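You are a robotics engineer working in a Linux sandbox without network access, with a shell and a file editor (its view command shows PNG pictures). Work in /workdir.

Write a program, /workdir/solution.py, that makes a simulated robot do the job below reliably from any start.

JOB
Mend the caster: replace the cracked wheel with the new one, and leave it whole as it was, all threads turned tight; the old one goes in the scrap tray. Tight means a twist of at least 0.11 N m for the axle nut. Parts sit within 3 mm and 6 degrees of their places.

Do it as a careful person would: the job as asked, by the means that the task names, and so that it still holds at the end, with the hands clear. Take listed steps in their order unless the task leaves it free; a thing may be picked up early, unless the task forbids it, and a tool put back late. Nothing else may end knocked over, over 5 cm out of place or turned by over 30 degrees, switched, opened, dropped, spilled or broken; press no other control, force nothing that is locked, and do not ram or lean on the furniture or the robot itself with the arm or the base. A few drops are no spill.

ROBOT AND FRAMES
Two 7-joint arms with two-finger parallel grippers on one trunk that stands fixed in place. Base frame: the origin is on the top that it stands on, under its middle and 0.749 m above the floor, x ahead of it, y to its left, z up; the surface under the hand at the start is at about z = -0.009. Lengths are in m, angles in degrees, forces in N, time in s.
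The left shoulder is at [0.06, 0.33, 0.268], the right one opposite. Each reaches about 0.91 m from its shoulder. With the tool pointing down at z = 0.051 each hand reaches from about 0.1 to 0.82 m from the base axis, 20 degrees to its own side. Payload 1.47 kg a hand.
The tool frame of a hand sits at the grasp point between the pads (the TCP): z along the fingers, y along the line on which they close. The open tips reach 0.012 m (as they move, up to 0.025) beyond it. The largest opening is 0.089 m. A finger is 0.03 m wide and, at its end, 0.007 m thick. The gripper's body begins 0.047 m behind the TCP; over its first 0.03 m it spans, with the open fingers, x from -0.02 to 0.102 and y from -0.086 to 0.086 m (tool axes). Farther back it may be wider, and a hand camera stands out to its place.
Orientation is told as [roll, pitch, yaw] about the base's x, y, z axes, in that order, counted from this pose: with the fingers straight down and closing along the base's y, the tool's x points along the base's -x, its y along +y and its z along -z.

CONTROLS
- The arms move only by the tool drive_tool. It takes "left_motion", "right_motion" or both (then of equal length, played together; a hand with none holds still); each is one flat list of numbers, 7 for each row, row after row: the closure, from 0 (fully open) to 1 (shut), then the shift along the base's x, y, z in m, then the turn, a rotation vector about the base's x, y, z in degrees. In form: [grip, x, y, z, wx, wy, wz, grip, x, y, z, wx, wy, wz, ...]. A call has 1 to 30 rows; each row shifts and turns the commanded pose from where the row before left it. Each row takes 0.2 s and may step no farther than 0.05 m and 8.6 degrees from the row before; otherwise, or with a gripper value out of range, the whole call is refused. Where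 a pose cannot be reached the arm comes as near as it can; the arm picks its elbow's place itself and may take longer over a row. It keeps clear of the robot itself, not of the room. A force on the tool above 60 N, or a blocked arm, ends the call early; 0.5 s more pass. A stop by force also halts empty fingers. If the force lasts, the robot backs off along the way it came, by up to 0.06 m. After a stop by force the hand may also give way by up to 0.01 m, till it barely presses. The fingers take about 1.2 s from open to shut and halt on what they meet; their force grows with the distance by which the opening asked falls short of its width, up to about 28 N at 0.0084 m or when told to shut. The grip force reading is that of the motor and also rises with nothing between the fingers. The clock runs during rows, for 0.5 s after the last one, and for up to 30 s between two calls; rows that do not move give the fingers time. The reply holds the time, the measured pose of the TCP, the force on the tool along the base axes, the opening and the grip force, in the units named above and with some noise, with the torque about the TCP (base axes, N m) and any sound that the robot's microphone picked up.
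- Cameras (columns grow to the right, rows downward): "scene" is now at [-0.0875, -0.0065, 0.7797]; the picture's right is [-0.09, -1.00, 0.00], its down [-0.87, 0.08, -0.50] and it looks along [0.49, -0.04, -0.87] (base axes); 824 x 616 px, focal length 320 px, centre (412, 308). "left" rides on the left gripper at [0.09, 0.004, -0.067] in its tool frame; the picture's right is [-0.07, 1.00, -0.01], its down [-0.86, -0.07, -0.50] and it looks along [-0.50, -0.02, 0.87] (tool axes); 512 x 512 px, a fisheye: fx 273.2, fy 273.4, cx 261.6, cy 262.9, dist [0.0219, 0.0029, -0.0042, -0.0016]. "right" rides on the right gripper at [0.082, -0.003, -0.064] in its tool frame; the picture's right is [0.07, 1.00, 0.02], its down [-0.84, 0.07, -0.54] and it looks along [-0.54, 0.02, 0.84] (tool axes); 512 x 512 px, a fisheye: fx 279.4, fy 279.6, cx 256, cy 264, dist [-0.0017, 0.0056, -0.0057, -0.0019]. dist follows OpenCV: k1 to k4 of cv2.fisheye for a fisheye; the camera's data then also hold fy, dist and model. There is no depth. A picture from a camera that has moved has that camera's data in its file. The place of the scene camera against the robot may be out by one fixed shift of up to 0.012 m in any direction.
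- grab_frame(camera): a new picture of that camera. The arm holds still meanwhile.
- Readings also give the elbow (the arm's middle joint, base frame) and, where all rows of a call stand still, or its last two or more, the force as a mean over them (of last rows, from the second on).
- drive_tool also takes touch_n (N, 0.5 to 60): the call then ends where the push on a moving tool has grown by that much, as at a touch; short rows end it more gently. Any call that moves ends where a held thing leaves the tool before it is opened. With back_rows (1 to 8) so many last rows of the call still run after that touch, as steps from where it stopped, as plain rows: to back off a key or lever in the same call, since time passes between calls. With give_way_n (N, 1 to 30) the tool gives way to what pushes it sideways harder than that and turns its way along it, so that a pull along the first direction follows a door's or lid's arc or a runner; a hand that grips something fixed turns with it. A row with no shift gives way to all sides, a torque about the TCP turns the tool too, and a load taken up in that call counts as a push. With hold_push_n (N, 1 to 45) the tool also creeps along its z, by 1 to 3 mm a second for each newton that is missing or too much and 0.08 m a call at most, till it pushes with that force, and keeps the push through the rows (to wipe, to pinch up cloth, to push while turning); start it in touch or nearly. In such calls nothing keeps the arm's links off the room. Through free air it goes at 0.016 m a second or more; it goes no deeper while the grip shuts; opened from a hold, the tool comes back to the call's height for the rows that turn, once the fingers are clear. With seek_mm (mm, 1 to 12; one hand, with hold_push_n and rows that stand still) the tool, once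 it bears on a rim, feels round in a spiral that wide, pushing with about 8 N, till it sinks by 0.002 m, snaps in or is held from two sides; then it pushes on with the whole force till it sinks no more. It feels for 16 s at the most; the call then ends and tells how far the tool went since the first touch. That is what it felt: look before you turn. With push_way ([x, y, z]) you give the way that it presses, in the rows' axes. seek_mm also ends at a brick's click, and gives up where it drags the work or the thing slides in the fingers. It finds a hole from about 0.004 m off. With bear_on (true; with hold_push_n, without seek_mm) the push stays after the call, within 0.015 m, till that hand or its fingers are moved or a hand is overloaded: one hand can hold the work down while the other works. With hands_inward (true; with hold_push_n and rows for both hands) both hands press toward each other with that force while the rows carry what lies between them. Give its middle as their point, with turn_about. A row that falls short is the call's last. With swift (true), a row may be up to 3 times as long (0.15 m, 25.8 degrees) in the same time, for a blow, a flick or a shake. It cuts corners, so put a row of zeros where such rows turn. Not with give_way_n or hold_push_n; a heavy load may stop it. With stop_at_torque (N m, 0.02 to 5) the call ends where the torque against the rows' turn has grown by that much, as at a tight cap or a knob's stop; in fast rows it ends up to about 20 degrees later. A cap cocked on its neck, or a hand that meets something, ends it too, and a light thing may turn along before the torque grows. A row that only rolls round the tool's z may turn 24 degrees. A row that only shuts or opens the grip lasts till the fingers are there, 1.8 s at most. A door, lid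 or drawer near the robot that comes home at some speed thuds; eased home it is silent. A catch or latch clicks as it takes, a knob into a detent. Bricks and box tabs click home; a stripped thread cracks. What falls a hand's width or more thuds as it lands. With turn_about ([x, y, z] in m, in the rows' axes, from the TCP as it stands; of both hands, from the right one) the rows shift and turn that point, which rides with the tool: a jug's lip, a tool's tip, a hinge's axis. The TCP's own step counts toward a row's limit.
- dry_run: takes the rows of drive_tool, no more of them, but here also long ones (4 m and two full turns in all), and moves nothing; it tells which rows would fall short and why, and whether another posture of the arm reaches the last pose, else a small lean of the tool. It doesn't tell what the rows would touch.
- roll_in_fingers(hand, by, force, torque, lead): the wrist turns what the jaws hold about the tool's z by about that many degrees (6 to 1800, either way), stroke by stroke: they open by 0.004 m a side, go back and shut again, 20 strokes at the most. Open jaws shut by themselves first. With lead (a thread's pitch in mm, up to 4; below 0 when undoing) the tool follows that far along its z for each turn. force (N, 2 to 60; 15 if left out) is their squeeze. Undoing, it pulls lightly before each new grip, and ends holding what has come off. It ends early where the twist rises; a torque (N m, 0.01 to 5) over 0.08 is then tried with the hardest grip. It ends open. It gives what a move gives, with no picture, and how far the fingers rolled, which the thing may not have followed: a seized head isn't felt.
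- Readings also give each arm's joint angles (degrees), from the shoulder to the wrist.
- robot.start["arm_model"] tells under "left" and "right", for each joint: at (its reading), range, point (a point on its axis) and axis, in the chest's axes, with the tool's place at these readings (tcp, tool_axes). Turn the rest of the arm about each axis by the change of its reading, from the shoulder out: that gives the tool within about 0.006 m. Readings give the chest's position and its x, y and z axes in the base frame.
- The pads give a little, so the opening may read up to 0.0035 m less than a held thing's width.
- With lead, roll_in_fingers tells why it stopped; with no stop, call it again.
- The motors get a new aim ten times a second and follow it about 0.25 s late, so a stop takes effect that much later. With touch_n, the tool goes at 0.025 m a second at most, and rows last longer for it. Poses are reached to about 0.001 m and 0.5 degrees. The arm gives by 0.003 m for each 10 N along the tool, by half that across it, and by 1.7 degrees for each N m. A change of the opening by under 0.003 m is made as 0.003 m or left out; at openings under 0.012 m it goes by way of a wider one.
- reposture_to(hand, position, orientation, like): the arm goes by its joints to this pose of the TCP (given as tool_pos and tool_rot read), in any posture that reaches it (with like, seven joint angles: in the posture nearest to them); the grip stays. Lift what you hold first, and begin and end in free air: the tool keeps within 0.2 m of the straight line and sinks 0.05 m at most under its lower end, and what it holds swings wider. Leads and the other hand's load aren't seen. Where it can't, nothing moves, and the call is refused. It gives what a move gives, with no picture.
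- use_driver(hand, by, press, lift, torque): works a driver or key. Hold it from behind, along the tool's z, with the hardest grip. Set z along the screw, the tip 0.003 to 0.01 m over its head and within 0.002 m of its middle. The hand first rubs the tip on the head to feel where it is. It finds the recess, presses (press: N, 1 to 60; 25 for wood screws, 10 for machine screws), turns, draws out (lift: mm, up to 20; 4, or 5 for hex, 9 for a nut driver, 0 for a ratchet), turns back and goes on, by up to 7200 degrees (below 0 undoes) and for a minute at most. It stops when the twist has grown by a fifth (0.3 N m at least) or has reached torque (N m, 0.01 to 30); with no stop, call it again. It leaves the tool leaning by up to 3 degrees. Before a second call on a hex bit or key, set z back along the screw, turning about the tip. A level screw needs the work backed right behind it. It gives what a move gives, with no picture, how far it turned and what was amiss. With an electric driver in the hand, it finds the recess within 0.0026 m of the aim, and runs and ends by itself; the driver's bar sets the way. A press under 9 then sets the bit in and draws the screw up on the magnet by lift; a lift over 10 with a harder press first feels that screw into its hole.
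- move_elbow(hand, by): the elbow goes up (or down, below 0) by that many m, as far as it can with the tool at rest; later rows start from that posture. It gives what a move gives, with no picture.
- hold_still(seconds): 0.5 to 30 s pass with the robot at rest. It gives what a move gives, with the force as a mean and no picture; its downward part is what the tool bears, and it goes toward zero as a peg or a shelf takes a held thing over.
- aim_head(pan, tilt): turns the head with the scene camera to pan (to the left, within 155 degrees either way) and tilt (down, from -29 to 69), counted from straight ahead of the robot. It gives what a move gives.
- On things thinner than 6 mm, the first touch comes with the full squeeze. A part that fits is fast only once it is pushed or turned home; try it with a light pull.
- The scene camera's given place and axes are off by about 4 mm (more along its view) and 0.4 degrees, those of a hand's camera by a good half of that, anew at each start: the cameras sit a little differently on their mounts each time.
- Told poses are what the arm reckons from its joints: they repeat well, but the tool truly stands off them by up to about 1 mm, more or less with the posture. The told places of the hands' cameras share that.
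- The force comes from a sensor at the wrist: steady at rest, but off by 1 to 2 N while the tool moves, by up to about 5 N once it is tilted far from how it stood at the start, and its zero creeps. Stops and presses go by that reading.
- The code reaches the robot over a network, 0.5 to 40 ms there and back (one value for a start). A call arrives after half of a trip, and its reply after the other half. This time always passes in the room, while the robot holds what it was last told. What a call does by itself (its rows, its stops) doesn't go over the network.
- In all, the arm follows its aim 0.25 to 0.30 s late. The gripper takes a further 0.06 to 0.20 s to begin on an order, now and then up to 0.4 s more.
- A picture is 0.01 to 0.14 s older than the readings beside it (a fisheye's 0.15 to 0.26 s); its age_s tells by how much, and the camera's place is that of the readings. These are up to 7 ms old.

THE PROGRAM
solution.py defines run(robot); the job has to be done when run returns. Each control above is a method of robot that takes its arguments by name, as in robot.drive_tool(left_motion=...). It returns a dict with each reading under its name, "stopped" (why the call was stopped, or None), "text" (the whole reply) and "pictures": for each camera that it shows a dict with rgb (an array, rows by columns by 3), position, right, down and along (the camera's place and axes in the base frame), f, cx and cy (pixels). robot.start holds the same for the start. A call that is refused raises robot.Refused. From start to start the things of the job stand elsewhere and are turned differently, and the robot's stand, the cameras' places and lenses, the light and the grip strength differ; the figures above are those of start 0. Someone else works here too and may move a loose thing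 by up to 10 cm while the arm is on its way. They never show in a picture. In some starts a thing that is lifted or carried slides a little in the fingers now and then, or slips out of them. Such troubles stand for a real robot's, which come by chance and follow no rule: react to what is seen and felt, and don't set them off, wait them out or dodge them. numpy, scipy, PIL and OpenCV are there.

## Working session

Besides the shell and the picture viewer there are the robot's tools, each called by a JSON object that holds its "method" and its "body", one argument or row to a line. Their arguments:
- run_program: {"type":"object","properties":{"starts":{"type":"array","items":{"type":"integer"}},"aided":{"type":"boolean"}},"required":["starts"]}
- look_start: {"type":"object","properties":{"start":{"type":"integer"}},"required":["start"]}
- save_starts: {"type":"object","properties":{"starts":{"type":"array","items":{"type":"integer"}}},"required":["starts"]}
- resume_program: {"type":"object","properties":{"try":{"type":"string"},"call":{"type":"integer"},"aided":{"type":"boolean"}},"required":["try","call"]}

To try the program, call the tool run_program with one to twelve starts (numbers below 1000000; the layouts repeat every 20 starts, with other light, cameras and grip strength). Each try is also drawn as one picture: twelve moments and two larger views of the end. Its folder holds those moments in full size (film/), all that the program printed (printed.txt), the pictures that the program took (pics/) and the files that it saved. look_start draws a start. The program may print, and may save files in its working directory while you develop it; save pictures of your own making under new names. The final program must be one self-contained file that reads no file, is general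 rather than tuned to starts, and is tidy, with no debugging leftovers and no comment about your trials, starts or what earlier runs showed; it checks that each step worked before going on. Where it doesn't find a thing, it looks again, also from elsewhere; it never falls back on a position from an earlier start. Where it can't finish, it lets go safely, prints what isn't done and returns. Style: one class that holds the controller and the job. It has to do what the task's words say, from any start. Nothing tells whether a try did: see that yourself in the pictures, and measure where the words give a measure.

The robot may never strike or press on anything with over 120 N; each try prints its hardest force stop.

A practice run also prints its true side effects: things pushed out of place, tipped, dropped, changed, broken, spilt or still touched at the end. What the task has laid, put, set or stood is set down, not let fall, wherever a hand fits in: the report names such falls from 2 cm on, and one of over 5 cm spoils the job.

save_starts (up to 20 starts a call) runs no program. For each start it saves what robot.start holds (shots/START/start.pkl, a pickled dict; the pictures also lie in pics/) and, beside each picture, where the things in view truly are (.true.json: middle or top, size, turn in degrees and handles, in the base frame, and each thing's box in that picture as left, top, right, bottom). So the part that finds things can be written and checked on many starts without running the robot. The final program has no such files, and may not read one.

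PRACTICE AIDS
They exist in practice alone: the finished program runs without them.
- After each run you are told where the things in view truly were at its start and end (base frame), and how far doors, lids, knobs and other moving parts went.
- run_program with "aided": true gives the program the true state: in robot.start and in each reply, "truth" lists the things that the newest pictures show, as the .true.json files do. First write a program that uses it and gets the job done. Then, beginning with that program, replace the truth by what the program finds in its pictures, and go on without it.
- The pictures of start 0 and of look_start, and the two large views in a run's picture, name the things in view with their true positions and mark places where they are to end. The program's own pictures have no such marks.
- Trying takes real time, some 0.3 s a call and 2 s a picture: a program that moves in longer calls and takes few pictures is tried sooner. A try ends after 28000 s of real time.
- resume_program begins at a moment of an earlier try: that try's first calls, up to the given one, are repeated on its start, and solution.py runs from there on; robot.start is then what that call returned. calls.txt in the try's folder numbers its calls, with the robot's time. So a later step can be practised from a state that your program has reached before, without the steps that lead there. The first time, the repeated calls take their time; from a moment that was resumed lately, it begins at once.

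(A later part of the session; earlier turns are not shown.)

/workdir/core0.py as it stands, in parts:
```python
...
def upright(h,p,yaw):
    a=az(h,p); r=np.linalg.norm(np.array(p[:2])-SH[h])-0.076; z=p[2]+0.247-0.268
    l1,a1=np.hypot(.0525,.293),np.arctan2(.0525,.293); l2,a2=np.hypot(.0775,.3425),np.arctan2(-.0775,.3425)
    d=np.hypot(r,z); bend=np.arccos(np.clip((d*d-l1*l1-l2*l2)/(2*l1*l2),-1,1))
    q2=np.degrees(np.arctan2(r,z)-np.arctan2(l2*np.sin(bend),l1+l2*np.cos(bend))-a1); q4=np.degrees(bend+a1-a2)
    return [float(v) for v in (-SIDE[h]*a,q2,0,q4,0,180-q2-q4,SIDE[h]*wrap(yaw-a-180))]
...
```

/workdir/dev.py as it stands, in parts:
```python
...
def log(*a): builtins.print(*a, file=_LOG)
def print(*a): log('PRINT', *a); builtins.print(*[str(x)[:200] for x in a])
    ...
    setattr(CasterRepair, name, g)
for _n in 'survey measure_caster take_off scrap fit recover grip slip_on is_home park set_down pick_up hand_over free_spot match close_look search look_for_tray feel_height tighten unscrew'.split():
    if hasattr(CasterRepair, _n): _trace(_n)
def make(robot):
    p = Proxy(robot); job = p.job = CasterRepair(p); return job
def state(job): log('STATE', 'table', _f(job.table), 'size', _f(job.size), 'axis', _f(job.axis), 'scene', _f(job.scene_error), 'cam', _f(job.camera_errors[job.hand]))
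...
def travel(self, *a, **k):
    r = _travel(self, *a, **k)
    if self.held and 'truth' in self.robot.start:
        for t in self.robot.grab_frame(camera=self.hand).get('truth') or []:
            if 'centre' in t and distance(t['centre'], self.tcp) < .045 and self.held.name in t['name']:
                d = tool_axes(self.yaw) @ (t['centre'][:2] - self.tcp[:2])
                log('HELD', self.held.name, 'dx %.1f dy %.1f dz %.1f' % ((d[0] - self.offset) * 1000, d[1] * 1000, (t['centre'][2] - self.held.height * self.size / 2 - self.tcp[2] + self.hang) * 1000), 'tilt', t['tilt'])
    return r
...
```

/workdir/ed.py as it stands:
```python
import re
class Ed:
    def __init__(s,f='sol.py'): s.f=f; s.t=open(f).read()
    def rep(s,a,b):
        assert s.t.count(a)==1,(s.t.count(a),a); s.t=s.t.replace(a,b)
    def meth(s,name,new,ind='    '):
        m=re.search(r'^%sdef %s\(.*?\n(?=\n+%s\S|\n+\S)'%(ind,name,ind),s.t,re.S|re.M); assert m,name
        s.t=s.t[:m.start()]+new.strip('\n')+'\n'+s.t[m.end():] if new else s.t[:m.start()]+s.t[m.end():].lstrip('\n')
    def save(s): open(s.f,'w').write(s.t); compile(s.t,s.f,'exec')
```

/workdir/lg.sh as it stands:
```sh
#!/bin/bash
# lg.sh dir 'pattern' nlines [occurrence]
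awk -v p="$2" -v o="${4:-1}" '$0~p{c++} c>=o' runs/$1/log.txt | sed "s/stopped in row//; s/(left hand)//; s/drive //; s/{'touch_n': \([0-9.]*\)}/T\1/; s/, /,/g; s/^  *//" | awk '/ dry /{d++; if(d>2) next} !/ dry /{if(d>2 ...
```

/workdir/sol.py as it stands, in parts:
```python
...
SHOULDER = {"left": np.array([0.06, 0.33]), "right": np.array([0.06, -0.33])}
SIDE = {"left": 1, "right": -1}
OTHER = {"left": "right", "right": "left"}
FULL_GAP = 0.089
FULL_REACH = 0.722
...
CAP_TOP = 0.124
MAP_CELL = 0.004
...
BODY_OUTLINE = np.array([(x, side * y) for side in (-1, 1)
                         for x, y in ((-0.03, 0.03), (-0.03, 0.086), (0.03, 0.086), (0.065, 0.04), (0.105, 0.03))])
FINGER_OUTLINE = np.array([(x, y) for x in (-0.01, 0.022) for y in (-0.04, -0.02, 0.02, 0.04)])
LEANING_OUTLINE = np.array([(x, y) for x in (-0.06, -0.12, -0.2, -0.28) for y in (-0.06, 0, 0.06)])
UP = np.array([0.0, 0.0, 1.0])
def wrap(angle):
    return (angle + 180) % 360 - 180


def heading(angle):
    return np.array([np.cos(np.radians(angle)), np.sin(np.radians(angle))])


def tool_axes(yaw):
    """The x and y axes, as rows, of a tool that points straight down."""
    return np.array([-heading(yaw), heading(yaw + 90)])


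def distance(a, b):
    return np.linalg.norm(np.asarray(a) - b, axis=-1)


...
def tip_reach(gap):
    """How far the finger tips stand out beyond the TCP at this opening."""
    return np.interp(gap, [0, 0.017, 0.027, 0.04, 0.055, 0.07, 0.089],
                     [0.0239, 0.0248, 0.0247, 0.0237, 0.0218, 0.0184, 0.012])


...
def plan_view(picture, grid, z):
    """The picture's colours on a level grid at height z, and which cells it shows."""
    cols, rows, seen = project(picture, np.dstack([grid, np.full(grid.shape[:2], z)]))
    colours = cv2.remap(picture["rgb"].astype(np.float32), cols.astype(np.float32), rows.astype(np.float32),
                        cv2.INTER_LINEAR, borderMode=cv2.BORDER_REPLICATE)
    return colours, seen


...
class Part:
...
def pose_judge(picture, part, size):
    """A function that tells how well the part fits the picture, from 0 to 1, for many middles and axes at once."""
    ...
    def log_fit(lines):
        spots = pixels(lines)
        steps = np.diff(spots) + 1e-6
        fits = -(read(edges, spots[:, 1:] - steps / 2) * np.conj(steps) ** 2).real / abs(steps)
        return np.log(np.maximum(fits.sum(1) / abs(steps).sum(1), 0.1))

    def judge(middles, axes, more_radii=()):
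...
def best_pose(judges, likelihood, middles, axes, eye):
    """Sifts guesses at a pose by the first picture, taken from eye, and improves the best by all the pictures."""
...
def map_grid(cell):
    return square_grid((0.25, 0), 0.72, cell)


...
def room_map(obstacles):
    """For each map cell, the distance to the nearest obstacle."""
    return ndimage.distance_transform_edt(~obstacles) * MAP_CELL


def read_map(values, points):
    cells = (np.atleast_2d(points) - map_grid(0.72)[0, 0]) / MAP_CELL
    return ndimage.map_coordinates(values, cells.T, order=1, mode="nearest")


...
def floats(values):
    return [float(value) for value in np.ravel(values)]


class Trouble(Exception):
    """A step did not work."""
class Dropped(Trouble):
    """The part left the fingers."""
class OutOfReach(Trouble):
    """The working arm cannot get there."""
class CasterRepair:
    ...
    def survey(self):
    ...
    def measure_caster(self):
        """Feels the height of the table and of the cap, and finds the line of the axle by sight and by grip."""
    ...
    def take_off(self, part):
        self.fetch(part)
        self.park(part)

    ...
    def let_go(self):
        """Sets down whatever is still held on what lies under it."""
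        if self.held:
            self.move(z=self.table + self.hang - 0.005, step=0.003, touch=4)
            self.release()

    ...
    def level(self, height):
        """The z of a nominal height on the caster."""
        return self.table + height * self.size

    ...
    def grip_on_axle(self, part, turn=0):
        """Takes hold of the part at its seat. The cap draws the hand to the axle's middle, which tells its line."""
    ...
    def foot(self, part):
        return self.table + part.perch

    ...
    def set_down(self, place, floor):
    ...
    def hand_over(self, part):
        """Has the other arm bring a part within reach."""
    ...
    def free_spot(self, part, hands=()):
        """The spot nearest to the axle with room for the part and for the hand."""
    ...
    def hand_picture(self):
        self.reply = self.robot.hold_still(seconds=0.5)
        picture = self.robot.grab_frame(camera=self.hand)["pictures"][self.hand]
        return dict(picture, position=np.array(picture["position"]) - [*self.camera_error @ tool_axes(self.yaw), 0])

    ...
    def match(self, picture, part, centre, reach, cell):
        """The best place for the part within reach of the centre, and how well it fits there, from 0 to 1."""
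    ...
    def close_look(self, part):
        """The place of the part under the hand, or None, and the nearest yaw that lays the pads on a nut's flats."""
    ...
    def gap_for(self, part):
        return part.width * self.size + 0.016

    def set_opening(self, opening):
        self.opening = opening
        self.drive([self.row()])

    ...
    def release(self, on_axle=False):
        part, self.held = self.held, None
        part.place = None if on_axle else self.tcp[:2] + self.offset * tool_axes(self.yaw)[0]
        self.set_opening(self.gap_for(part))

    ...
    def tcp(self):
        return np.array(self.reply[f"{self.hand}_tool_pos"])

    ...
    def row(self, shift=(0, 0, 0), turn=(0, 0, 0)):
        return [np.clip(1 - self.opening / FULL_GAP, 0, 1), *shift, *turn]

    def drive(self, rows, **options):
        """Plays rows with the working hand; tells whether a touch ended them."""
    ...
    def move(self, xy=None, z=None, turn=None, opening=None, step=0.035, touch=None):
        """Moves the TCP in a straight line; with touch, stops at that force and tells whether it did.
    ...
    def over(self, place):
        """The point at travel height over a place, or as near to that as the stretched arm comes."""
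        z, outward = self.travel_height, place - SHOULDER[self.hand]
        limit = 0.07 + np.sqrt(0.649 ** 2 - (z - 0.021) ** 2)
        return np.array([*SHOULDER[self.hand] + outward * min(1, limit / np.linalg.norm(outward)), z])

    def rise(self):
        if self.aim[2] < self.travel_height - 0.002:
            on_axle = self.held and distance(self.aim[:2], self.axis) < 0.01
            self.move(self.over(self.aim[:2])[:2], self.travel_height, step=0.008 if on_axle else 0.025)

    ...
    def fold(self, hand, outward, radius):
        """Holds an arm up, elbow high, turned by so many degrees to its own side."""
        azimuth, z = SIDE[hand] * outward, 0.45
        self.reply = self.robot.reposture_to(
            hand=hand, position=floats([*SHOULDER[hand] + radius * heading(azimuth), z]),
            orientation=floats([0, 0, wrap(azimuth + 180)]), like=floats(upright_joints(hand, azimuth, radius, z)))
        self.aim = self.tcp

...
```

```bash
cd /workdir && python3 - <<'EOF'
from ed import Ed
e=Ed()
e.rep('''    face_radii = [inner''','''    ridges = [np.linspace(corner, corner + 2 * rim * UP, 4) for corner in far[1:-1]] if hexagonal else []
    face_radii = [inner''')
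e.rep('''    outline = [far, near, np.linspace(far[-1], near[0], 4), np.linspace(near[-1], far[0], 4)]
    ridges = [np.linspace(corner, corner + 2 * rim * UP, 4) for corner in far[1:-1]] if hexagonal else []
''','''    sides = [np.linspace(corner, corner + 2 * rim * UP, 4) for corner in (far if hexagonal else far[[0, -1]])]
''')
e.rep('''        weights = [np.full(len(axes), share) for share in (0.3, 0.3, 0.2, 0.2)] + [abs(facing)] * len(faces)
        weights[2:4] *= 1 - facing ** 4
        fits = [log_fit(middles[:, None] + line @ frames) for line in outline + faces]
''','''        weights = [np.full(len(axes), 0.3)] * 2 + [0.2 * (1 - facing ** 4)] * len(sides) + [abs(facing)] * len(faces)
        fits = [log_fit(middles[:, None] + line @ frames) for line in (far, near, *sides, *faces)]
''')
e.meth('find_pose','''
    def search(self, part):
        """The middle and the axis of a loose part, looked for all over the table from its last place outward."""
        grid = map_grid(MAP_CELL)
        stands = grid[(self.head_room > 0.12) & (abs(distance(grid, SHOULDER[self.hand]) - 0.49) < 0.2)
                      & (distance(grid, 0) > 0.19) & (distance(grid, SHOULDER[OTHER[self.hand]]) > 0.21)]
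        unseen = np.vstack([part.place, grid[self.head_room > 0.02]])
        while len(unseen):
            centre = nearest(unseen, part.place)
            unseen = unseen[distance(unseen, centre) > 0.17]
            try:
                for reach in (0.14, 0.02):
                    middle, axis = self.find_pose(part, self.stereo_pair(nearest(stands, centre)), centre, reach)
                    centre = middle[:2]
                return middle, axis
            except (NotSeen, OutOfReach):
                continue
        raise NotSeen(f"the {part.name} is nowhere to be seen")

    def stereo_pair(self, place):
        pictures = []
        for back in (0, 0.09):
            self.travel(place + back * unit(SHOULDER[self.hand] - place), opening=FULL_GAP)
            pictures.append(self.hand_picture())
        return pictures

    def find_pose(self, part, pictures, centre, reach):
        """The middle and the axis with which a part best fits the pictures, within reach of the centre."""
        room = room_map(self.clutter)
        taken = [other.place for other in self.small_parts if other is not part and other.place is not None]

        def likelihood(middles, axes):
            """Small parts are easily mistaken, so one counts for more where it rests squarely on the bare table."""
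            lift = self.lift_of(part, middles, axes)
            if part.radius > 0.02:
                return 0.8 * (lift > -0.008)
            askew = axes[:, 2] * distance(axes[:, :2], 0)
            at_rest = np.exp(-(lift / 0.007) ** 2 - (askew / 0.25) ** 2) * (read_map(room, middles[:, :2]) > 0)
            vacant = np.all([distance(middles[:, :2], place) > 0.014 for place in (self.axis, *taken)], 0)
            return (0.72 + 0.28 * at_rest) * (lift > -0.008) * vacant

        random, count = np.random.default_rng(0), int(1.2e6 * reach)
        axes = unit(random.normal(size=(count, 3)) * random.choice([(1, 1, 0), (1, 1, 1), (1, 1, 50)], count))
        heights = self.table + part.half_height(axes) * self.size + 0.075 * random.random(count) ** 4
        middles = np.column_stack([centre + random.uniform(-reach, reach, (count, 2)), heights])
        judges = [pose_judge(picture, part, self.size) for picture in pictures]
        middle, axis, score = best_pose(judges, likelihood, middles, axes, pictures[0]["position"])
        if score < (0.52 if part.colour is steel else 0.42):
            raise NotSeen(f"the {part.name} is not to be seen here")
        plain, hollow = (sum(judge(middle[None], axis[None], more)[0] for judge in judges) for more in ((), part.hollow))
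        upside_down = part.hollow and hollow > 0.7 * plain
        return middle, axis * np.sign(axis[2]) * (-1 if upside_down else 1)

    def lift_of(self, part, middle, axis):
        """How far above the table the part's lowest point is in this pose."""
        return middle[..., 2] - part.half_height(axis) * self.size - self.table
''')
e.rep('''def unit(vectors):''','''def nearest(points, target):
    return points[np.argmin(distance(points, target))]


def unit(vectors):''')
e.rep('''class Dropped(Trouble):
    """The part left the fingers."""
''','''class NotSeen(Trouble):
    """The pictures do not show the part."""
''')
e.rep("raise Dropped(","raise Trouble(")
e.rep("self.held, part.place, part.perch = None, self.tcp[:2], 0","self.held, part.place = None, self.tcp[:2]")
e.meth('recover','''
    def recover(self, part):
        """Leaves the hand empty, and the part either on the axle or upright on the table."""
        if self.held:
            self.set_down(self.free_spot(part), self.table)
        if part.place is None:
            return
        if distance(part.place, self.axis) < 0.08 and self.grip_on_axle(part):
            self.release(on_axle=True)
        else:
            self.retrieve(part)
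''')
e.meth('foot','')
e.rep("        self.held.perch = floor - self.table\n","")
e.meth('park','''
    def park(self, part):
        self.set_down(self.free_spot(part), self.table)
        seen, _ = self.close_look(part)
        if part is not self.cap:
            self.camera_errors[self.hand].append(self.camera_error + tool_axes(self.yaw) @ (seen - part.place))
''')
e.meth('pick_up','''
    def pick_up(self, part, may_hand_over=True):
        try:
            yaw = self.go_over(part)
        except OutOfReach:
            if not may_hand_over:
                raise
            self.hand_over(part)
            yaw = self.go_over(part)
        self.move(part.place, self.table + part.height + 0.037, wrap(yaw - self.yaw))
        if not self.grip(part, part.place, self.table):
            raise Trouble(f"the fingers missed the {part.name}")
        self.rise()
''')
e.meth('go_over','''
    def go_over(self, part):
        """Brings the open hand close over a part on the table; gives the yaw to take it with."""
        for _ in range(3):
            self.travel(part.place, self.table + part.grip + 0.024, opening=self.gap_for(part))
            seen, yaw = self.close_look(part)
            moved = distance(seen, part.place)
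            if moved > (0.002 if part is self.cap else 0.001):
                part.place = seen
            if moved < 0.005:
                return yaw
        raise Trouble(f"the {part.name} does not stay where it is seen")
''')
e.rep('''    # ------------------------------------------------------------------ looking
''','''    # ------------------------------------------------------------------ parts that have fallen or been moved

    def retrieve(self, part):
        """Finds a part, however it lies, and sees to it that it stands upright with room for the hand."""
        expected, tried = None, []
        for _ in range(10):
            middle, axis = self.search(part)
            if expected is not None and part.hollow and abs(axis[2]) < 0.5:
                axis *= np.sign(axis @ expected)
            fresh_place = expected is not None or distance(middle[:2], part.place) > 0.01
            part.place = middle[:2]
            standing = axis[2] > 0.99 and self.lift_of(part, middle, UP) < 0.007
            roomy = read_map(room_map(self.clutter), part.place) > 0.045 and distance(part.place, self.axis) > 0.14
            if standing and fresh_place and (roomy or part is self.new_wheel):
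                return
            axis_in_hand = self.grip_stray(part, middle, axis, tried)
            if self.held:
                expected, tried = self.stand_up(part, axis_in_hand), []
        raise Trouble(f"the {part.name} could not be stood up again")

    def grip_stray(self, part, middle, axis, tried):
        """Tries to take a part across its level diameter, with a yaw not yet tried.

        Gives the angle by which the part's axis leans toward the -x of the tool, which is left upright.
        """
        tilt, toward = np.degrees([np.arccos(np.clip(axis[2], -1, 1)), np.arctan2(axis[1], axis[0])])
        flat = abs(tilt - 90) > (82 if part.is_wheel else 60)
        yaws = self.roomy_yaws(middle[:2], np.arange(0, 360, 15) if flat else toward + np.array([0, 180]))
        if not flat and part.hollow:
            yaws = [toward + 180, toward]
        yaws = [yaw for yaw in yaws if all(abs(wrap(yaw - other)) > 35 for other in tried)]
        self.travel(middle[:2], middle[2] + 0.02, yaws, self.gap_for(part))
        tried.append(self.yaw)
        slant = np.degrees(np.arctan2(axis[:2] @ heading(self.yaw), axis[2]))
        half_height = part.half_height(axis) * self.size
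        if part.is_wheel:
            lean = np.clip(slant, -LEAN_FORWARD, 45)
            shift, depth = -0.03 * heading(lean)[1], 0
        elif flat and tilt > 90:
            lean, shift, depth = -LEAN_FORWARD, 0, half_height
        else:
            lean, shift, depth = 0, 0.008, min(half_height + 0.003, 0.008)
        self.lean(lean)
        self.move(middle[:2] + shift * tool_axes(self.yaw)[0])
        self.move(z=middle[2] - depth + tip_reach(part.width), step=0.003, touch=3)
        self.move(z=self.aim[2] + 0.0003 + tip_reach(part.width) - tip_reach(self.opening))
        if self.aim[2] - tip_reach(part.width) < middle[2] + half_height:
            self.clasp(part, middle[:2], middle[2] - half_height)
        self.rise()
        self.lean(-lean)
        return slant - lean

    def stand_up(self, part, slant):
        """Sets the held part down with the tool leaning so as to right it; gives the way that its axis then points."""
        needed = (15 - slant) % (360 if part.hollow else 180) - 15
        lean = min(needed, LEAN_BACK) if 35 < needed < (200 if part.hollow else 125) else 0
        spot = self.free_spot(part)
        self.travel(spot, self.table + 0.02, self.roomy_yaws(spot, leaning=lean > 0), lean=lean)
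        self.move(z=self.table + 0.06 + self.hang)
        self.lean(lean)
        self.move(z=self.table + 0.01, step=0.002, touch=2.5)
        self.release()
        self.move(z=self.table + 0.1, step=0.01)
        self.lean(-lean)
        upward, sideways = heading(slant + lean)
        return np.array([*sideways * heading(self.yaw), upward])

    # ------------------------------------------------------------------ looking
''')
e.rep("NUT_TORQUE = 0.19\n","NUT_TORQUE = 0.19\nLEAN_FORWARD = 30  # how far the tool can lean at the table, toward its camera\nLEAN_BACK = 66  # and away from it\n")
e.rep("colours, seen = plan_view(picture, grid, self.foot(part) + height * self.size)","colours, seen = plan_view(picture, grid, self.table + height * self.size)")
e.rep('''        """The place of the part under the hand, or None, and the nearest yaw that lays the pads on a nut's flats."""
        self.move(z=self.foot(part) + part.height + part.radius + 0.055)''','''        """The place of the part under the hand, and the nearest yaw that lays the pads on a nut's flats."""
        self.move(z=self.table + part.height + part.radius + 0.055)''')
e.rep('''            return None, self.yaw
''','''            raise NotSeen(f"the {part.name} does not stand where it was")
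''')
e.rep("plan_view(picture, grid, self.foot(part) + part.height * self.size)","plan_view(picture, grid, self.table + part.height * self.size)")
e.meth('grip','''
    def grip(self, part, middle, foot):
        """Lowers the open fingers round an upright part and shuts them; tells whether they hold it."""
        z = foot + part.grip * self.size + tip_reach(part.width * self.size)
        self.move(z=min(self.aim[2], foot + part.height * self.size + tip_reach(self.opening) + 0.012))
        self.move(z=z, step=0.003, touch=3)
        return self.tcp[2] < z + 0.003 and self.clasp(part, middle, foot)

    def clasp(self, part, middle, foot):
        """Shuts the fingers; tells whether they hold something of the part's width."""
        self.set_opening(0)
        if abs(self.gap - part.width * self.size) > 0.003:
            self.set_opening(self.gap_for(part))
            return False
        self.held, self.hang = part, self.tcp[2] - foot
        self.offset = tool_axes(self.yaw)[0] @ (middle - self.tcp[:2])
        return True
''')
e.rep("self.work_yaw + turn * SIDE[self.hand], self.gap_for(part))","[self.work_yaw + turn * SIDE[self.hand]], self.gap_for(part))")
e.rep("self.travel(in_line, seated, self.work_yaw)","self.travel(in_line, seated, [self.work_yaw])")
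e.rep("self.travel(self.axis, self.level(CAP_TOP), yaw, 0.05)","self.travel(self.axis, self.level(CAP_TOP), [yaw], 0.05)")
e.meth('travel','''
    def lean(self, angle):
        """Tips the tool about the line of its pads; above zero, with its upper end toward its -x."""
        count = int(np.ceil(abs(angle) / 8))
        if count:
            self.drive([self.row(turn=(*tool_axes(self.yaw)[1] * angle / count, 0))] * count)

    def travel(self, place, lowest=None, yaws=None, opening=None, lean=0):
        """Goes over a place at a safe height, with the first of the yaws at which the hand can then go down."""
        self.rise()
        if distance(place, SHOULDER[self.hand]) < FULL_REACH:
            yaws = yaws or self.roomy_yaws(place)
            legs = self.plan(place, lowest, yaws, lean)
            if legs is None:
                self.straighten()
                legs = self.plan(place, lowest, yaws, lean)
            for stop, turn in legs or ():
                self.move(stop[:2], stop[2], turn, opening, step=0.025 if self.held else 0.035)
            if legs:
                return
        raise OutOfReach(f"the {self.hand} arm does not reach {np.round(place, 2)}")

    def plan(self, place, lowest, yaws, lean):
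        """Stops and turns that lead over a place, such that the hand can then lean and sink to the lowest z."""
        start, end = self.aim, self.over(place)
        swing = wrap(self.azimuth(place) - self.azimuth(start))
        wrist = self.reply[f"{self.hand}_joint angles"][6] * SIDE[self.hand]
        for yaw in yaws:
            turn = wrap(wrist + yaw - self.yaw - swing) - wrist + swing
            descent = [] if lowest is None else [self.row([*place, lowest + 0.02] - end, (*lean * heading(yaw + 90), 0)),
                                                 self.row((0, 0, -0.02))]
            for stops, turns in (([end], [turn]), ([start, end], [turn, 0]), ([end, end], [0, turn])):
                rows = [self.row(leg, (0, 0, angle)) for leg, angle in zip(np.diff([start, *stops], axis=0), turns)]
                verdict = self.robot.dry_run(**{f"{self.hand}_motion": floats(rows + descent)})["text"]
                if "every row is in reach" in verdict:
                    return list(zip(stops, turns))
        return None
''')
e.meth('roomy_yaws','''
    def roomy_yaws(self, place, yaws=None, leaning=False):
        """Yaws for working low over a place: first those that keep the gripper clear and need little turning."""
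        room = np.clip(room_map(self.clutter) - room_map(~self.clutter), -0.015, 0.01)
        outlines = (LEANING_OUTLINE, LEANING_OUTLINE) if leaning else (BODY_OUTLINE, FINGER_OUTLINE)

        def cost(yaw):
            high, low = (place + outline @ tool_axes(yaw) for outline in outlines)
            near_tall = np.maximum(0.03 - read_map(self.head_room, high), 0).sum()
            near_axle = np.maximum(0.075 - distance(high, self.axis), 0).sum()
            return near_tall + 3 * near_axle - 0.2 * read_map(room, low).sum() + abs(wrap(yaw - self.yaw)) * 1e-5
        return sorted(self.yaw + np.arange(0, 360, 15) if yaws is None else yaws, key=cost)

    def straighten(self):
        """Gives the arm its elbow-up posture back; it drifts out of that as it works."""
        azimuth = np.clip(self.azimuth(self.aim) * SIDE[self.hand], -60, 30)
        self.move(SHOULDER[self.hand] + 0.36 * heading(self.azimuth(self.aim)), 0.43, turn=0)
        self.fold(self.hand, azimuth, 0.36)
        self.move(z=self.travel_height)
''')
e.rep("ATTEMPTS = 6","ATTEMPTS = 6")
e.save()
EOF
grep -n "self.foot\|perch\|Dropped" sol.py; awk 'length>120{print FILENAME": "FNR}' sol.py; grep -B12 -m1 "#51 dry" runs/018_start64/log.txt | cut -c1-150 | head -9; grep -n "joint" runs/018_start64/calls.txt | head -3; sed -n 45,50p runs/018_start64/calls.txt | cut -c1-200
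```

```text
sol.py: 876
sol.py: 1059
      T axle cap [0.287, -0.129, 0.152] yaw -94.0 tilt 0 [0.144, 0.159]
< free_spot [0.19, 0.012]
    #44 drive  t 61.2 [0.1904, 0.0089, 0.1713] [0.0, -0.1, 87.5] F [-0.2, 0.2, 0.4] M [-0.04, -0.03, 0.0] g 0.0185  
    #45 drive  t 63.2 [0.1912, 0.0099, 0.1712] [0.0, 51.0, 87.7] F [0.1, -0.4, 1.1] M [0.16, -0.01, -0.02] g 0.0185  
    #46 drive  t 66.1 [0.1802, 0.0258, 0.1715] [-0.2, 51.2, 87.6] F [0.1, -0.3, 0.8] M [0.1, -0.03, -0.01] g 0.0343  ['heard: thud']
    #47 drive  t 68.8 [0.1802, 0.0273, 0.1728] [-0.1, 1.1, 87.7] F [-0.4, 0.1, 0.2] M [-0.03, -0.07, 0.0] g 0.0343  
    #48 hold_  t 71.3 [0.1802, 0.0275, 0.1726] [-0.1, 1.1, 87.7] F [-0.5, 0.2, 0.2] M [-0.03, -0.08, 0.0] g 0.0343  
    #49 drive  t 73.0 [0.1802, 0.0275, 0.1725] [-0.1, 1.1, 87.7] F [-0.4, 0.2, 0.2] M [-0.04, -0.06, 0.0] g 0.0884  
    #50 pic 6 left
45 63.2 s drive_tool
46 66.1 s drive_tool
47 68.8 s drive_tool
48 71.3 s hold_still
49 73.0 s drive_tool
50 73.0 s grab_frame
```

```bash
cd /workdir && python3 - <<'EOF'
from ed import Ed
e=Ed()
e.meth('stereo_pair','''
    def stereo_pair(self, place):
        self.travel(place, opening=FULL_GAP)
        first = self.hand_picture()
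        self.travel(place + 0.09 * unit(SHOULDER[self.hand] - place), yaws=[self.yaw])
        return first, self.hand_picture()
''')
e.meth('straighten','''
    def straighten(self):
        """Gives the arm its elbow-up posture back; it drifts out of that as it works."""
        radius = np.clip(distance(self.aim[:2], SHOULDER[self.hand]), 0.26, 0.45)
        self.move(SHOULDER[self.hand] + radius * heading(self.azimuth(self.aim)), 0.4, turn=0)
        self.fold(self.hand, -50, 0.34)
        self.move(z=self.travel_height)
''')
e.rep('''        plain, hollow = (sum(judge(middle[None], axis[None], more)[0] for judge in judges) for more in ((), part.hollow))
        upside_down = part.hollow and hollow > 0.7 * plain
''','''        pose = middle[None], axis[None]
        upside_down = part.hollow and sum(judge(*pose, part.hollow) - 0.7 * judge(*pose) for judge in judges)[0] > 0
''')
e.rep('''            descent = [] if lowest is None else [self.row([*place, lowest + 0.02] - end, (*lean * heading(yaw + 90), 0)),
                                                 self.row((0, 0, -0.02))]
''','''            tip = (*lean * heading(yaw + 90), 0)
            descent = [] if lowest is None else [self.row([*place, lowest + 0.02] - end, tip), self.row((0, 0, -0.02))]
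''')
e.save()
e=Ed('dev.py')
e.rep("tighten unscrew'","tighten unscrew retrieve grip_stray stand_up find_pose straighten'")
e.save()
EOF
cat > inj.py <<'EOF'

# ---- fault injection
_rng=None; DROPS=set()
_drive = CasterRepair.drive
def drive(self, rows, **options):
    p=self.held
    if p and p.name in DROPS and not options and np.hypot(*rows[0][1:3])>.004 and len(rows)>3:
        DROPS.discard(p.name); k=int(_rng.integers(len(rows)//3,len(rows))); log('INJECT',p.name,k,len(rows))
        rows=[list(r) for r in rows[:k+2]]
        for r in rows[k:]: r[0]=1-self.gap_for(p)/FULL_GAP
        self.robot.drive_tool(**{self.hand+'_motion':floats(rows)}); rows=[self.row()]
    return _drive(self, rows, **options)
CasterRepair.drive = drive
EOF
cat > exp.py <<'EOF'

def run(robot):
    global _rng
    j=make(robot); _rng=np.random.default_rng(int(abs(robot.start['left_tool_pos'][0])*1e4))
    j.survey(); j.measure_caster(); state(j); o=[]
    globals()['print']=lambda *a: log('PRINT',*a)
    for p in j.small_parts:
        DROPS.add(p.name); t=j.reply['clock']
        try:
            try: j.take_off(p)
            except Trouble: pass
            j.recover(p); j.pick_up(p); j.park(p); r='ok'
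        except Exception as ex:
            r=str(ex)[-32:]; log(traceback.format_exc())
            try: j.let_go(); j.move(z=j.travel_height+.01,turn=0)
            except Exception: break
        log('RESULT',p.name,r); o.append('%s %s %d'%(p.name[:3],r,j.reply['clock']-t))
    builtins.print('; '.join(o))
EOF
mk(){ cat sol.py dev.py inj.py exp.py | sed "s/if self.held and 'truth' in self.robot.start:/if False:/" > solution.py; python3 -c "import solution"; }; mk; declare -f mk > mk.sh; echo mk >> mk.sh
```

```text
(no output)
```

{"method": "run_program", "body": {
  "starts": [60,62,66,69],
  "aided": true
}}

```text
start 60: the program ran to its end; ended at 1313 s after 907 calls; force stops 0; side effects: none; picture: runs/019_start60/film.png
truly, at the start (base frame, m): new wheel middle [0.055, -0.145, 0.006], turned 89.0 degrees; thread guard middle [0.264, -0.085, 0.068], turned -86.0 degrees; axle spacer middle [0.264, -0.085, 0.078], turned -86.0 degrees; thick washer middle [0.264, -0.085, 0.085], turned -86.0 degrees; axle nut middle [0.264, -0.085, 0.093], turned -86.0 degrees; axle cap middle [0.264, -0.085, 0.108], turned -86.0 degrees; cracked wheel middle [0.264, -0.085, 0.046], turned -86.0 degrees; scrap top [0.272, 0.121, -0.005], turned -87.0 degrees; duct tape middle [0.558, 0.083, 0.014], turned -82.0 degrees; scrap tray middle [0.272, 0.121, 0.009], turned -87.0 degrees; caster leaflet middle [0.511, -0.347, 0.123], turned -80.0 degrees; rubber mallet middle [0.533, 0.447, 0.018], turned -59.0 degrees; washer rest middle [0.253, -0.396, -0.002], turned -27.0 degrees
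truly, at the end (base frame, m): 
cap  cap could not be stood up again 358; nut ok 249; was ok 53; spa ok 118; gua uard could not be stood up again 384; bea ok 97

start 62: the program ran to its end; ended at 1479 s after 1092 calls; force stops 0; side effects: none; picture: runs/019_start62/film.png
truly, at the start (base frame, m): new wheel middle [0.065, -0.157, 0.008], turned -106.0 degrees; thread guard middle [0.222, -0.14, 0.07], turned -85.0 degrees; thick washer middle [0.222, -0.14, 0.086], turned -85.0 degrees; axle nut middle [0.222, -0.14, 0.094], turned -85.0 degrees; axle cap middle [0.222, -0.14, 0.109], turned -85.0 degrees; cracked wheel middle [0.222, -0.14, 0.047], turned -85.0 degrees; scrap top [0.22, 0.106, -0.004], turned -81.0 degrees; caster leaflet middle [0.46, -0.36, 0.124], turned -85.0 degrees; duct tape middle [0.51, 0.09, 0.017], turned -32.0 degrees; scrap tray middle [0.22, 0.106, 0.01], turned -81.0 degrees
truly, at the end (base frame, m): 
cap the cap is nowhere to be seen 423; nut ok 264; was ok 128; spa ok 123; gua ed pose is now the measured one) 383; bea ok 102

start 66: the program ran to its end; ended at 1037 s after 683 calls; force stops 0; side effects: none; picture: runs/019_start66/film.png
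truly, at the start (base frame, m): new wheel middle [0.317, -0.238, 0.011], turned 97.0 degrees; thread guard middle [0.298, -0.031, 0.074], turned -92.0 degrees; thick washer middle [0.298, -0.031, 0.09], turned -92.0 degrees; axle nut middle [0.298, -0.031, 0.098], turned -92.0 degrees; axle cap middle [0.298, -0.031, 0.114], turned -92.0 degrees; cracked wheel middle [0.298, -0.031, 0.051], turned -92.0 degrees; scrap top [0.33, 0.196, -0.001], turned -96.0 degrees; scrap tray middle [0.33, 0.196, 0.012], turned -96.0 degrees; caster leaflet middle [0.538, -0.297, 0.124], turned -101.0 degrees; rubber mallet middle [0.63, 0.428, 0.024], turned -116.0 degrees; duct tape middle [0.63, 0.112, 0.019], turned -66.0 degrees
truly, at the end (base frame, m): new wheel middle [0.317, -0.238, 0.011], turned 97.0 degrees; wheel bearing middle [0.506, 0.121, 0.003], turned -141.0 degrees; thread guard middle [0.164, 0.152, 0.001], turned 75.0 degrees; axle spacer middle [0.47, 0.057, 0.0], turned -48.0 degrees; thick washer middle [0.218, -0.179, -0.003], turned -99.0 degrees; axle nut middle [0.146, -0.109, 0.001], turned -20.0 degrees; axle cap middle [0.324, 0.033, 0.003], turned -122.0 degrees; cracked wheel middle [0.298, -0.03, 0.051], turned -92.0 degrees; scrap top [0.326, 0.2, -0.001], turned -96.0 degrees; duct tape middle [0.63, 0.112, 0.019], turned -66.0 degrees; scrap tray middle [0.326, 0.2, 0.012], turned -96.0 degrees; rubber mallet middle [0.63, 0.428, 0.024], turned -116.0 degrees; caster leaflet middle [0.538, -0.297, 0.124], turned -101.0 degrees
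cap e cap slipped out of the fingers 110; nut ok 208; was ok 53; spa acer could not be stood up again 441; gua guard slipped out of the fingers 71; bea ok 101

start 69: the program ran to its end; ended at 1174 s after 787 calls; force stops 0; side effects: none; picture: runs/019_start69/film.png
truly, at the start (base frame, m): new wheel middle [0.188, -0.21, 0.014], turned 163.0 degrees; thread guard middle [0.222, -0.054, 0.076], turned -96.0 degrees; thick washer middle [0.222, -0.054, 0.093], turned -96.0 degrees; axle nut middle [0.222, -0.054, 0.101], turned -96.0 degrees; axle cap middle [0.222, -0.054, 0.116], turned -96.0 degrees; cracked wheel middle [0.222, -0.054, 0.054], turned -96.0 degrees; scrap top [0.271, 0.154, 0.003], turned -95.0 degrees; caster leaflet middle [0.475, -0.322, 0.141], turned -103.0 degrees; scrap tray middle [0.271, 0.154, 0.016], turned -95.0 degrees; duct tape middle [0.569, 0.078, 0.025], turned -111.0 degrees; washer rest middle [0.208, -0.403, 0.006], turned 113.0 degrees; rubber mallet middle [0.569, 0.355, 0.027], turned -70.0 degrees
truly, at the end (base frame, m): new wheel middle [0.188, -0.21, 0.014], turned 163.0 degrees; wheel bearing middle [0.409, 0.364, 0.006], turned -103.0 degrees; thread guard middle [0.519, 0.285, 0.004], turned -150.0 degrees; axle spacer middle [0.431, 0.293, 0.003], turned -106.0 degrees; thick washer middle [0.34, 0.321, 0.001], turned -102.0 degrees; axle nut middle [0.407, 0.02, 0.004], turned 23.0 degrees; axle cap middle [0.441, 0.224, 0.006], turned -74.0 degrees; cracked wheel middle [0.222, -0.054, 0.054], turned -96.0 degrees; scrap top [0.271, 0.154, 0.003], turned -95.0 degrees; rubber mallet middle [0.569, 0.355, 0.027], turned -70.0 degrees; scrap tray middle [0.271, 0.154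, 0.016], turned -95.0 degrees; duct tape middle [0.569, 0.078, 0.025], turned -111.0 degrees
cap  cap could not be stood up again 442; nut ok 294; was ok 93; spa ok 95; gua ok 99; bea ok 99
```

```bash
cd /workdir && cat > rs.py <<'EOF'
import sys,re
# compact story of rescues: rs.py dir part [maxlines]
d,part=sys.argv[1:3]; on=False; out=[]
for l in open(f'runs/{d}/log.txt'):
    l=l.strip().replace(', ',',')
    if l.startswith('INJECT '+part) or (len(sys.argv)>4 and sys.argv[4] in l): on=True
    if not on: continue
    m=re.match(r'#(\d+)',l)
    if m: n=m.group(1)
    if l.startswith('T ') and part in l: out.append('T'+re.search(r'\[.*?\]',l).group(0)+'t'+re.search(r'tilt (\w+)',l).group(1))
    elif l.startswith('< search'): 
        v=[float(x) for x in re.findall(r'-?[\d.]+(?:e-?\d+)?',l)]; out.append('\n#%s S[%.3f,%.3f,%.3f|%.2f,%.2f,%.2f]'%(n,*v))
    elif l.startswith('< grip_stray'): out.append('g%.0f'%float(l.split()[-1]))
    elif l.startswith('> stand_up'): out.append('UP')
    elif l.startswith('> straighten'): out.append('STR')
    elif 'TOUCH' in l: out.append('tz'+re.search(r't [\d.]+ \[.*?,.*?,(.*?)\] \[.*?,(.*?),',l).expand(r'\1/\2'))
    elif 'stopped' in l: out.append(l[l.index('hand)')+6:][:40] if 'hand)' in l else l[-50:])
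    elif l.startswith('RESULT'): out.append(l); break
print(d,part,'\n'.join(' '.join(out).split('\n')[:int(sys.argv[3]) if len(sys.argv)>3 else 6]))
EOF
for a in "60 cap" "60 guard" "62 cap" "62 guard" "66 cap" "66 spacer" "66 guard" "69 cap" "69 nut"; do python3 rs.py 019_start$a; done
```

```text
019_start60 cap T[0.177,-0.001,0.0]t88 
#63 S[0.177,-0.001,-0.001|0.25,0.96,-0.11] g-96 UP T[0.177,-0.001,0.146]t88 tz0.0527/66.0 T[0.343,0.052,0.003]t180 
#98 S[0.343,0.051,0.004|-0.04,0.04,-1.00] tz0.0566/-30.0 g207 
#123 S[0.345,0.053,0.002|0.21,0.22,-0.95] tz0.0544/-30.0 g-146 
#148 S[0.344,0.053,0.003|0.17,0.22,-0.96] tz0.0446/-29.8 g197 
#173 S[0.345,0.053,0.002|0.35,0.17,-0.92] tz0.0251/-29.9 g-128 T[0.343,0.057,0.003]t180 
019_start60 guard 
#577 S[0.453,-0.057,-0.010|-0.03,-0.01,-1.00] tz0.0149/-30.1 g210 UP T[0.451,-0.045,0.144]t150 tz0.0149/65.9 T[0.463,0.113,-0.004]t180 
#614 S[0.463,0.112,-0.009|0.01,-0.02,-1.00] tz0.0293/-29.8 g-149 
#639 S[0.463,0.112,-0.010|0.02,0.01,-1.00] tz0.0148/-30.2 g209 
#664 S[0.463,0.112,-0.008|0.08,-0.02,-1.00] tz0.0217/-30.2 g206 
#690 S[0.463,0.112,-0.010|0.03,0.01,-1.00] tz0.0289/-29.8 g-148 
019_start62 cap T[0.361,-0.146,0.002]t89 
#134 S[0.065,-0.159,0.011|0.83,0.23,0.50] tz0.0475/-0.1 g-60 
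#157 S[0.064,-0.153,0.022|-0.89,-0.29,-0.34] tz0.0476/0.2 g-110 
#198 S[0.065,-0.160,0.011|0.82,0.41,0.39] tz0.0477/0.2 g-43 RESULT cap the cap is nowhere to be seen
019_start62 guard 
#744 S[0.266,0.146,-0.006|-0.08,0.09,-0.99] tz0.0509/-30.2 g203 
#769 S[0.267,0.146,-0.007|-0.07,0.02,-1.00] tz0.0437/-29.9 g210 
#794 S[0.268,0.146,-0.008|-0.01,0.05,-1.00] tz0.0201/-30.0 g209 
#819 S[0.269,0.145,-0.009|0.03,-0.02,-1.00] tz0.0213/-30.2 g208 
#844 S[0.269,0.145,-0.005|0.13,-0.08,-0.99] tz0.0456/-30.1 g202 
019_start66 cap 
#62 S[0.040,-0.141,0.005|0.01,0.01,-1.00] tz0.0239/-29.9 g-150 UP T[0.052,-0.142,0.149]t150 tz0.0195/65.7 T[0.403,0.043,0.003]t180 
#99 S[0.404,0.046,0.004|0.02,-0.06,-1.00] tz0.024/-30.2  the held thing left the tool ['heard: t RESULT cap e cap slipped out of the fingers
019_start66 spacer 
#240 S[0.455,0.044,0.001|-0.02,0.01,1.00] tz0.0201/0.4 g0 UP T[0.455,0.045,0.146]t180 tz0.0209/0.4 
#273 S[0.469,0.060,0.001|0.01,0.00,1.00] tz0.02/0.4 g0 UP T[0.469,0.061,0.147]t180 tz0.021/0.4 T[0.47,0.057,0.0]t180 
#306 S[0.471,0.056,0.001|0.01,-0.01,1.00] tz0.0201/0.3 g-0 UP T[0.471,0.057,0.146]t180 tz0.0211/0.3 
#339 S[0.471,0.056,0.001|0.02,0.01,1.00] tz0.0201/0.3 g0 UP tz0.0212/0.3 T[0.471,0.058,0.0]t180 
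#371 S[0.471,0.056,0.001|0.04,-0.01,1.00] tz0.0203/0.3 g-1 UP T[0.472,0.057,0.146]t180 tz0.021/0.3 T[0.466,0.061,0.0]t180 
019_start66 guard 
#580 S[0.151,0.104,-0.002|0.11,-0.07,-0.99] tz0.019/-29.9 g203 UP T[0.143,0.107,0.147]t150  the held thing left the tool RESULT guard guard slipped out of the fingers
019_start69 cap T[0.379,0.099,0.006]t0 
#62 S[0.381,0.099,0.006|0.07,-0.02,1.00] tz0.023/0.1 g-4 UP T[0.379,0.099,0.153]t0 tz0.0243/0.0 T[0.44,0.224,0.006]t0 
#95 S[0.442,0.224,0.007|0.03,0.01,1.00] g-2 UP T[0.44,0.224,0.153]t0 tz0.0244/0.1 T[0.44,0.224,0.006]t0 
#128 S[0.442,0.225,0.006|-0.01,-0.02,1.00] tz0.0233/0.1 g1 UP T[0.44,0.225,0.153]t0 tz0.024/0.1 T[0.44,0.224,0.006]t0 
#161 S[0.441,0.224,0.007|0.01,0.01,1.00] g-0 UP T[0.439,0.224,0.152]t0 tz0.0266/0.0 T[0.44,0.224,0.006]t0 
#194 S[0.441,0.224,0.006|0.02,0.00,1.00] tz0.023/-0.2 g-1 UP T[0.439,0.224,0.154]t0 tz0.024/-0.2 T[0.44,0.224,0.006]t0 
019_start69 nut 
#407 S[0.243,0.115,0.012|-0.32,0.10,0.94] tz0.0275/0.2 g-14 UP T[0.243,0.115,0.151]t180 tz0.0247/0.5 T[0.413,0.016,0.004]t180 
#440 S[0.412,0.017,0.006|-0.10,0.03,0.99] T[0.414,0.016,0.15]t180 tz0.0252/0.4 T[0.407,0.02,0.004]t180 RESULT nut ok
```

```bash
cd /workdir && W=150 ./lg.sh 019_start60 '#639 ' 16 | grep -v "^T \|dry"; W=150 ./lg.sh 019_start66 '#99 ' 18 | grep -v "^T \|dry"| tail -6;  W=150 ./lg.sh 019_start66 '#580 ' 24 | grep -v "^T \|dry"| tail -14; for s in 60 62 66 69; do echo; echo $s; awk '/INJECT nut/{f=1} /RESULT nut/{exit} f' runs/019_start$s/log.txt | grep "find_pose\|T axle nut\|> straighten" | sed 's/(nut,(pic,pic),//; s/^ *//; s/find_pose//; s/, /,/g' | cut -c1-62 | tr '\n' ' ' | cut -c1-900; done
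```

```text
#639 pic 100 left
> find_pose (guard,(pic,pic),[0.4633,0.1119],0.0200)
< find_pose ([0.4632,0.1119,-0.0099],[0.016,0.0094,-0.9998])
< search ([0.4632,0.1119,-0.0099],[0.016,0.0094,-0.9998])
> grip_stray (guard,[0.4632,0.1119,-0.0099],[0.016,0.0094,-0.9998],(150.0000))
#641  t 970.0 [0.4629,0.1128,0.1634] [-0.2,0.1,15.0] F [0.5,-0.7,0.1] M [0.1,0.07,-0.04] g 0.0707  
#642  t 971.5 [0.4626,0.1126,0.1633] [-0.3,-30.2,15.1] F [0.5,-0.6,-0.2] M [0.07,0.04,0.03] g 0.0707  
#643  t 972.3 [0.4629,0.1128,0.1636] [-0.3,-30.2,15.2] F [0.6,-0.6,0.0] M [0.07,0.06,0.04] g 0.0707  
#644 T3 t 978.9 [0.4628,0.1126,0.0736] [-0.4,-30.2,15.2] F [0.3,-0.9,0.2] M [0.1,0.03,0.05] g 0.0707  
#645 T3 t 983.8 [0.4631,0.1126,0.0148] [-0.3,-30.2,15.2] F [0.1,-1.2,0.4] M [0.14,0.04,0.07] g 0.0707  22 : TOUCH 
#646  t 984.6 [0.4629,0.1127,0.0187] [-0.3,-30.2,15.1] F [0.3,-1.1,-0.2] M [0.14,0.01,0.06] g 0.0707  
#647  t 986.4 [0.4621,0.1125,0.163] [-0.3,-30.1,15.1] F [0.1,-0.3,0.2] M [0.02,0.01,0.0] g 0.0707  
#648  t 987.7 [0.4627,0.113,0.1629] [-0.3,-0.1,15.0] F [0.5,-0.7,0.0] M [0.11,0.07,-0.03] g 0.0707  
< grip_stray 208.9744
> search (guard)
#650  t 989.1 [0.4618,0.1129,0.1631] [-0.3,-0.1,15.0] F [0.5,-0.8,-0.2] M [0.11,0.07,-0.04] g 0.0887  
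#108  t 155.6 [0.4041,0.0457,0.1685] [0.1,-30.1,-119.9] F [-0.1,0.2,0.4] M [0.0,-0.03,0.02] g 0.0  6 : the held thing left the tool ['heard: thud']
#109 hold_  t 157.2 [0.404,0.0457,0.1682] [0.0,-30.2,-119.9] F [-0.3,0.2,0.2] M [-0.01,-0.05,0.04] g 0.0  
#110  t 158.5 [0.404,0.0457,0.1682] [0.0,-30.2,-119.9] F [-0.2,0.2,0.1] M [-0.02,-0.03,0.03] g 0.036  
Traceback (most recent call last):
File "solution.py",line 1199,in run
j.recover(p); j.pick_up(p); j.park(p); r='ok'
#586 T3 t 907.1 [0.1512,0.1047,0.019] [0.4,-29.9,-15.0] F [-0.2,-0.7,1.0] M [-0.01,-0.08,0.08] g 0.0709  21 : TOUCH 
#587  t 907.9 [0.1507,0.1049,0.0228] [0.5,-29.9,-15.1] F [-0.6,-0.3,0.0] M [0.0,-0.1,0.05] g 0.0709  
#588  t 910.0 [0.1507,0.1047,0.0228] [0.5,-29.9,-15.0] F [-0.6,-0.2,0.6] M [0.0,-0.09,0.06] g 0.0548  
#589  t 911.7 [0.1501,0.105,0.1679] [0.1,-29.9,-14.9] F [-0.7,-0.4,0.1] M [0.02,-0.1,0.05] g 0.0548  
#590  t 913.1 [0.151,0.1046,0.168] [0.1,-0.1,-15.1] F [-0.6,-0.1,-0.2] M [0.01,-0.12,0.01] g 0.0548  
< grip_stray 202.5915
> stand_up (guard,202.5915)
> free_spot (guard)
#591 pic 87 scene
< free_spot [0.166,0.072]
#593  t 919.8 [0.1625,0.0775,0.168] [0.2,-0.1,-137.4] F [-0.5,-0.2,0.1] M [-0.01,-0.1,0.02] g 0.0548  
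#594  t 921.5 [0.1649,0.072,0.1675] [0.1,-0.1,-89.9] F [-0.7,-0.2,-0.1] M [0.01,-0.12,0.02] g 0.0548  
#595  t 922.7 [0.1652,0.0721,0.0904] [0.1,-0.1,-90.0] F [-0.7,0.1,-0.2] M [-0.04,-0.12,0.03] g 0.0548  
#596  t 925.1 [0.1655,0.0713,0.0904] [1.0,65.9,-89.1] F [-0.3,-0.5,-0.4] M [0.03,-0.05,-0.04] g 0.0548  

60
T axle nut [0.272,0.014,-0.004] yaw 51.0 tilt 0 [-0.009,0.001] >  [0.4225,0.0081],0.1400) <  ([0.2735,0.014,-0.0014],[0.0827,0.0785,0.9935]) >  [0.2735,0.014],0.0200) <  ([0.2717,0.0121,-0.0032],[-0.0605,0.1174,0.9912]) T axle nut [0.272,0.014,0.143] yaw 52.0 tilt 0 [0.137,0.148] T axle nut [0.422,0.005,-0.004] yaw 52.0 tilt 0 [-0.009,0.001] >  [0.4219,0.0028],0.1400) <  ([0.4227,0.0044,-0.0037],[-0.0634,0.0488,0.9968]) >  [0.4227,0.0044],0.0200) <  ([0.4218,0.0046,-0.0032],[-0.0448,0.0643,0.9969]) T axle nut [0.422,0.005,0.143] yaw 53.0 tilt 0 [0.138,0.149] T axle nut [0.426,0.008,-0.004] yaw 53.0 tilt 0 [-0.009,0.001] 

62
T axle nut [0.379,0.06,0.001] yaw -140.0 tilt 90 [-0.012,0.013 >  [0.3303,-0.0559],0.1400) <  ([0.3774,0.0595,0.001],[-0.6079,0.7929,0.0418]) >  [0.3774,0.0595],0.0200) <  ([0.3787,0.0603,0.0005],[0.5754,-0.8154,0.0628]) T axle nut [0.379,0.06,0.146] yaw -141.0 tilt 90 [0.134,0.159] T axle nut [0.38,-0.031,-0.002] yaw -139.0 tilt 180 [-0.008,0. >  [0.3769,-0.0165],0.1400) <  ([0.3794,-0.029,-0.0023],[0.0275,-0.0123,0.9995]) >  [0.3794,-0.029],0.0200) <  ([0.3793,-0.0292,-0.0022],[0.0525,-0.0189,0.9984]) T axle nut [0.381,-0.031,0.143] yaw -140.0 tilt 180 [0.138,0.1 T axle nut [0.367,-0.03,-0.002] yaw -109.0 tilt 180 [-0.008,0. 

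66
T axle nut [0.169,-0.133,0.001] yaw -19.0 tilt 180 [-0.005,0.0 >  [0.2111,-0.0751],0.1400) <  ([0.168,-0.1343,0.002],[-0.0591,0.0229,0.998]) >  [0.168,-0.1343],0.0200) <  ([0.1673,-0.1338,0.0031],[-0.0493,0.0099,0.9987]) T axle nut [0.169,-0.133,0.147] yaw -20.0 tilt 180 [0.141,0.15 T axle nut [0.146,-0.109,0.001] yaw -20.0 tilt 180 [-0.005,0.0 

69
>  [0.2887,0.154],0.1400) <  ([0.243,0.117,0.0137],[-0.0157,0.5566,0.8306]) >  [0.243,0.117],0.0200) <  ([0.243,0.1151,0.0116],[-0.3214,0.0998,0.9417]) T axle nut [0.243,0.115,0.151] yaw 96.0 tilt 180 [0.146,0.157] T axle nut [0.413,0.016,0.004] yaw 37.0 tilt 180 [-0.001,0.009 >  [0.4129,0.0155],0.1400) <  ([0.4128,0.0167,0.0048],[-0.0325,-0.0317,0.999]) >  [0.4128,0.0167],0.0200) <  ([0.412,0.0171,0.0059],[-0.1014,0.0305,0.9944]) T axle nut [0.414,0.016,0.15] yaw 38.0 tilt 180 [0.145,0.156] T axle nut [0.407,0.02,0.004] yaw 23.0 tilt 180 [-0.001,0.009] 
```

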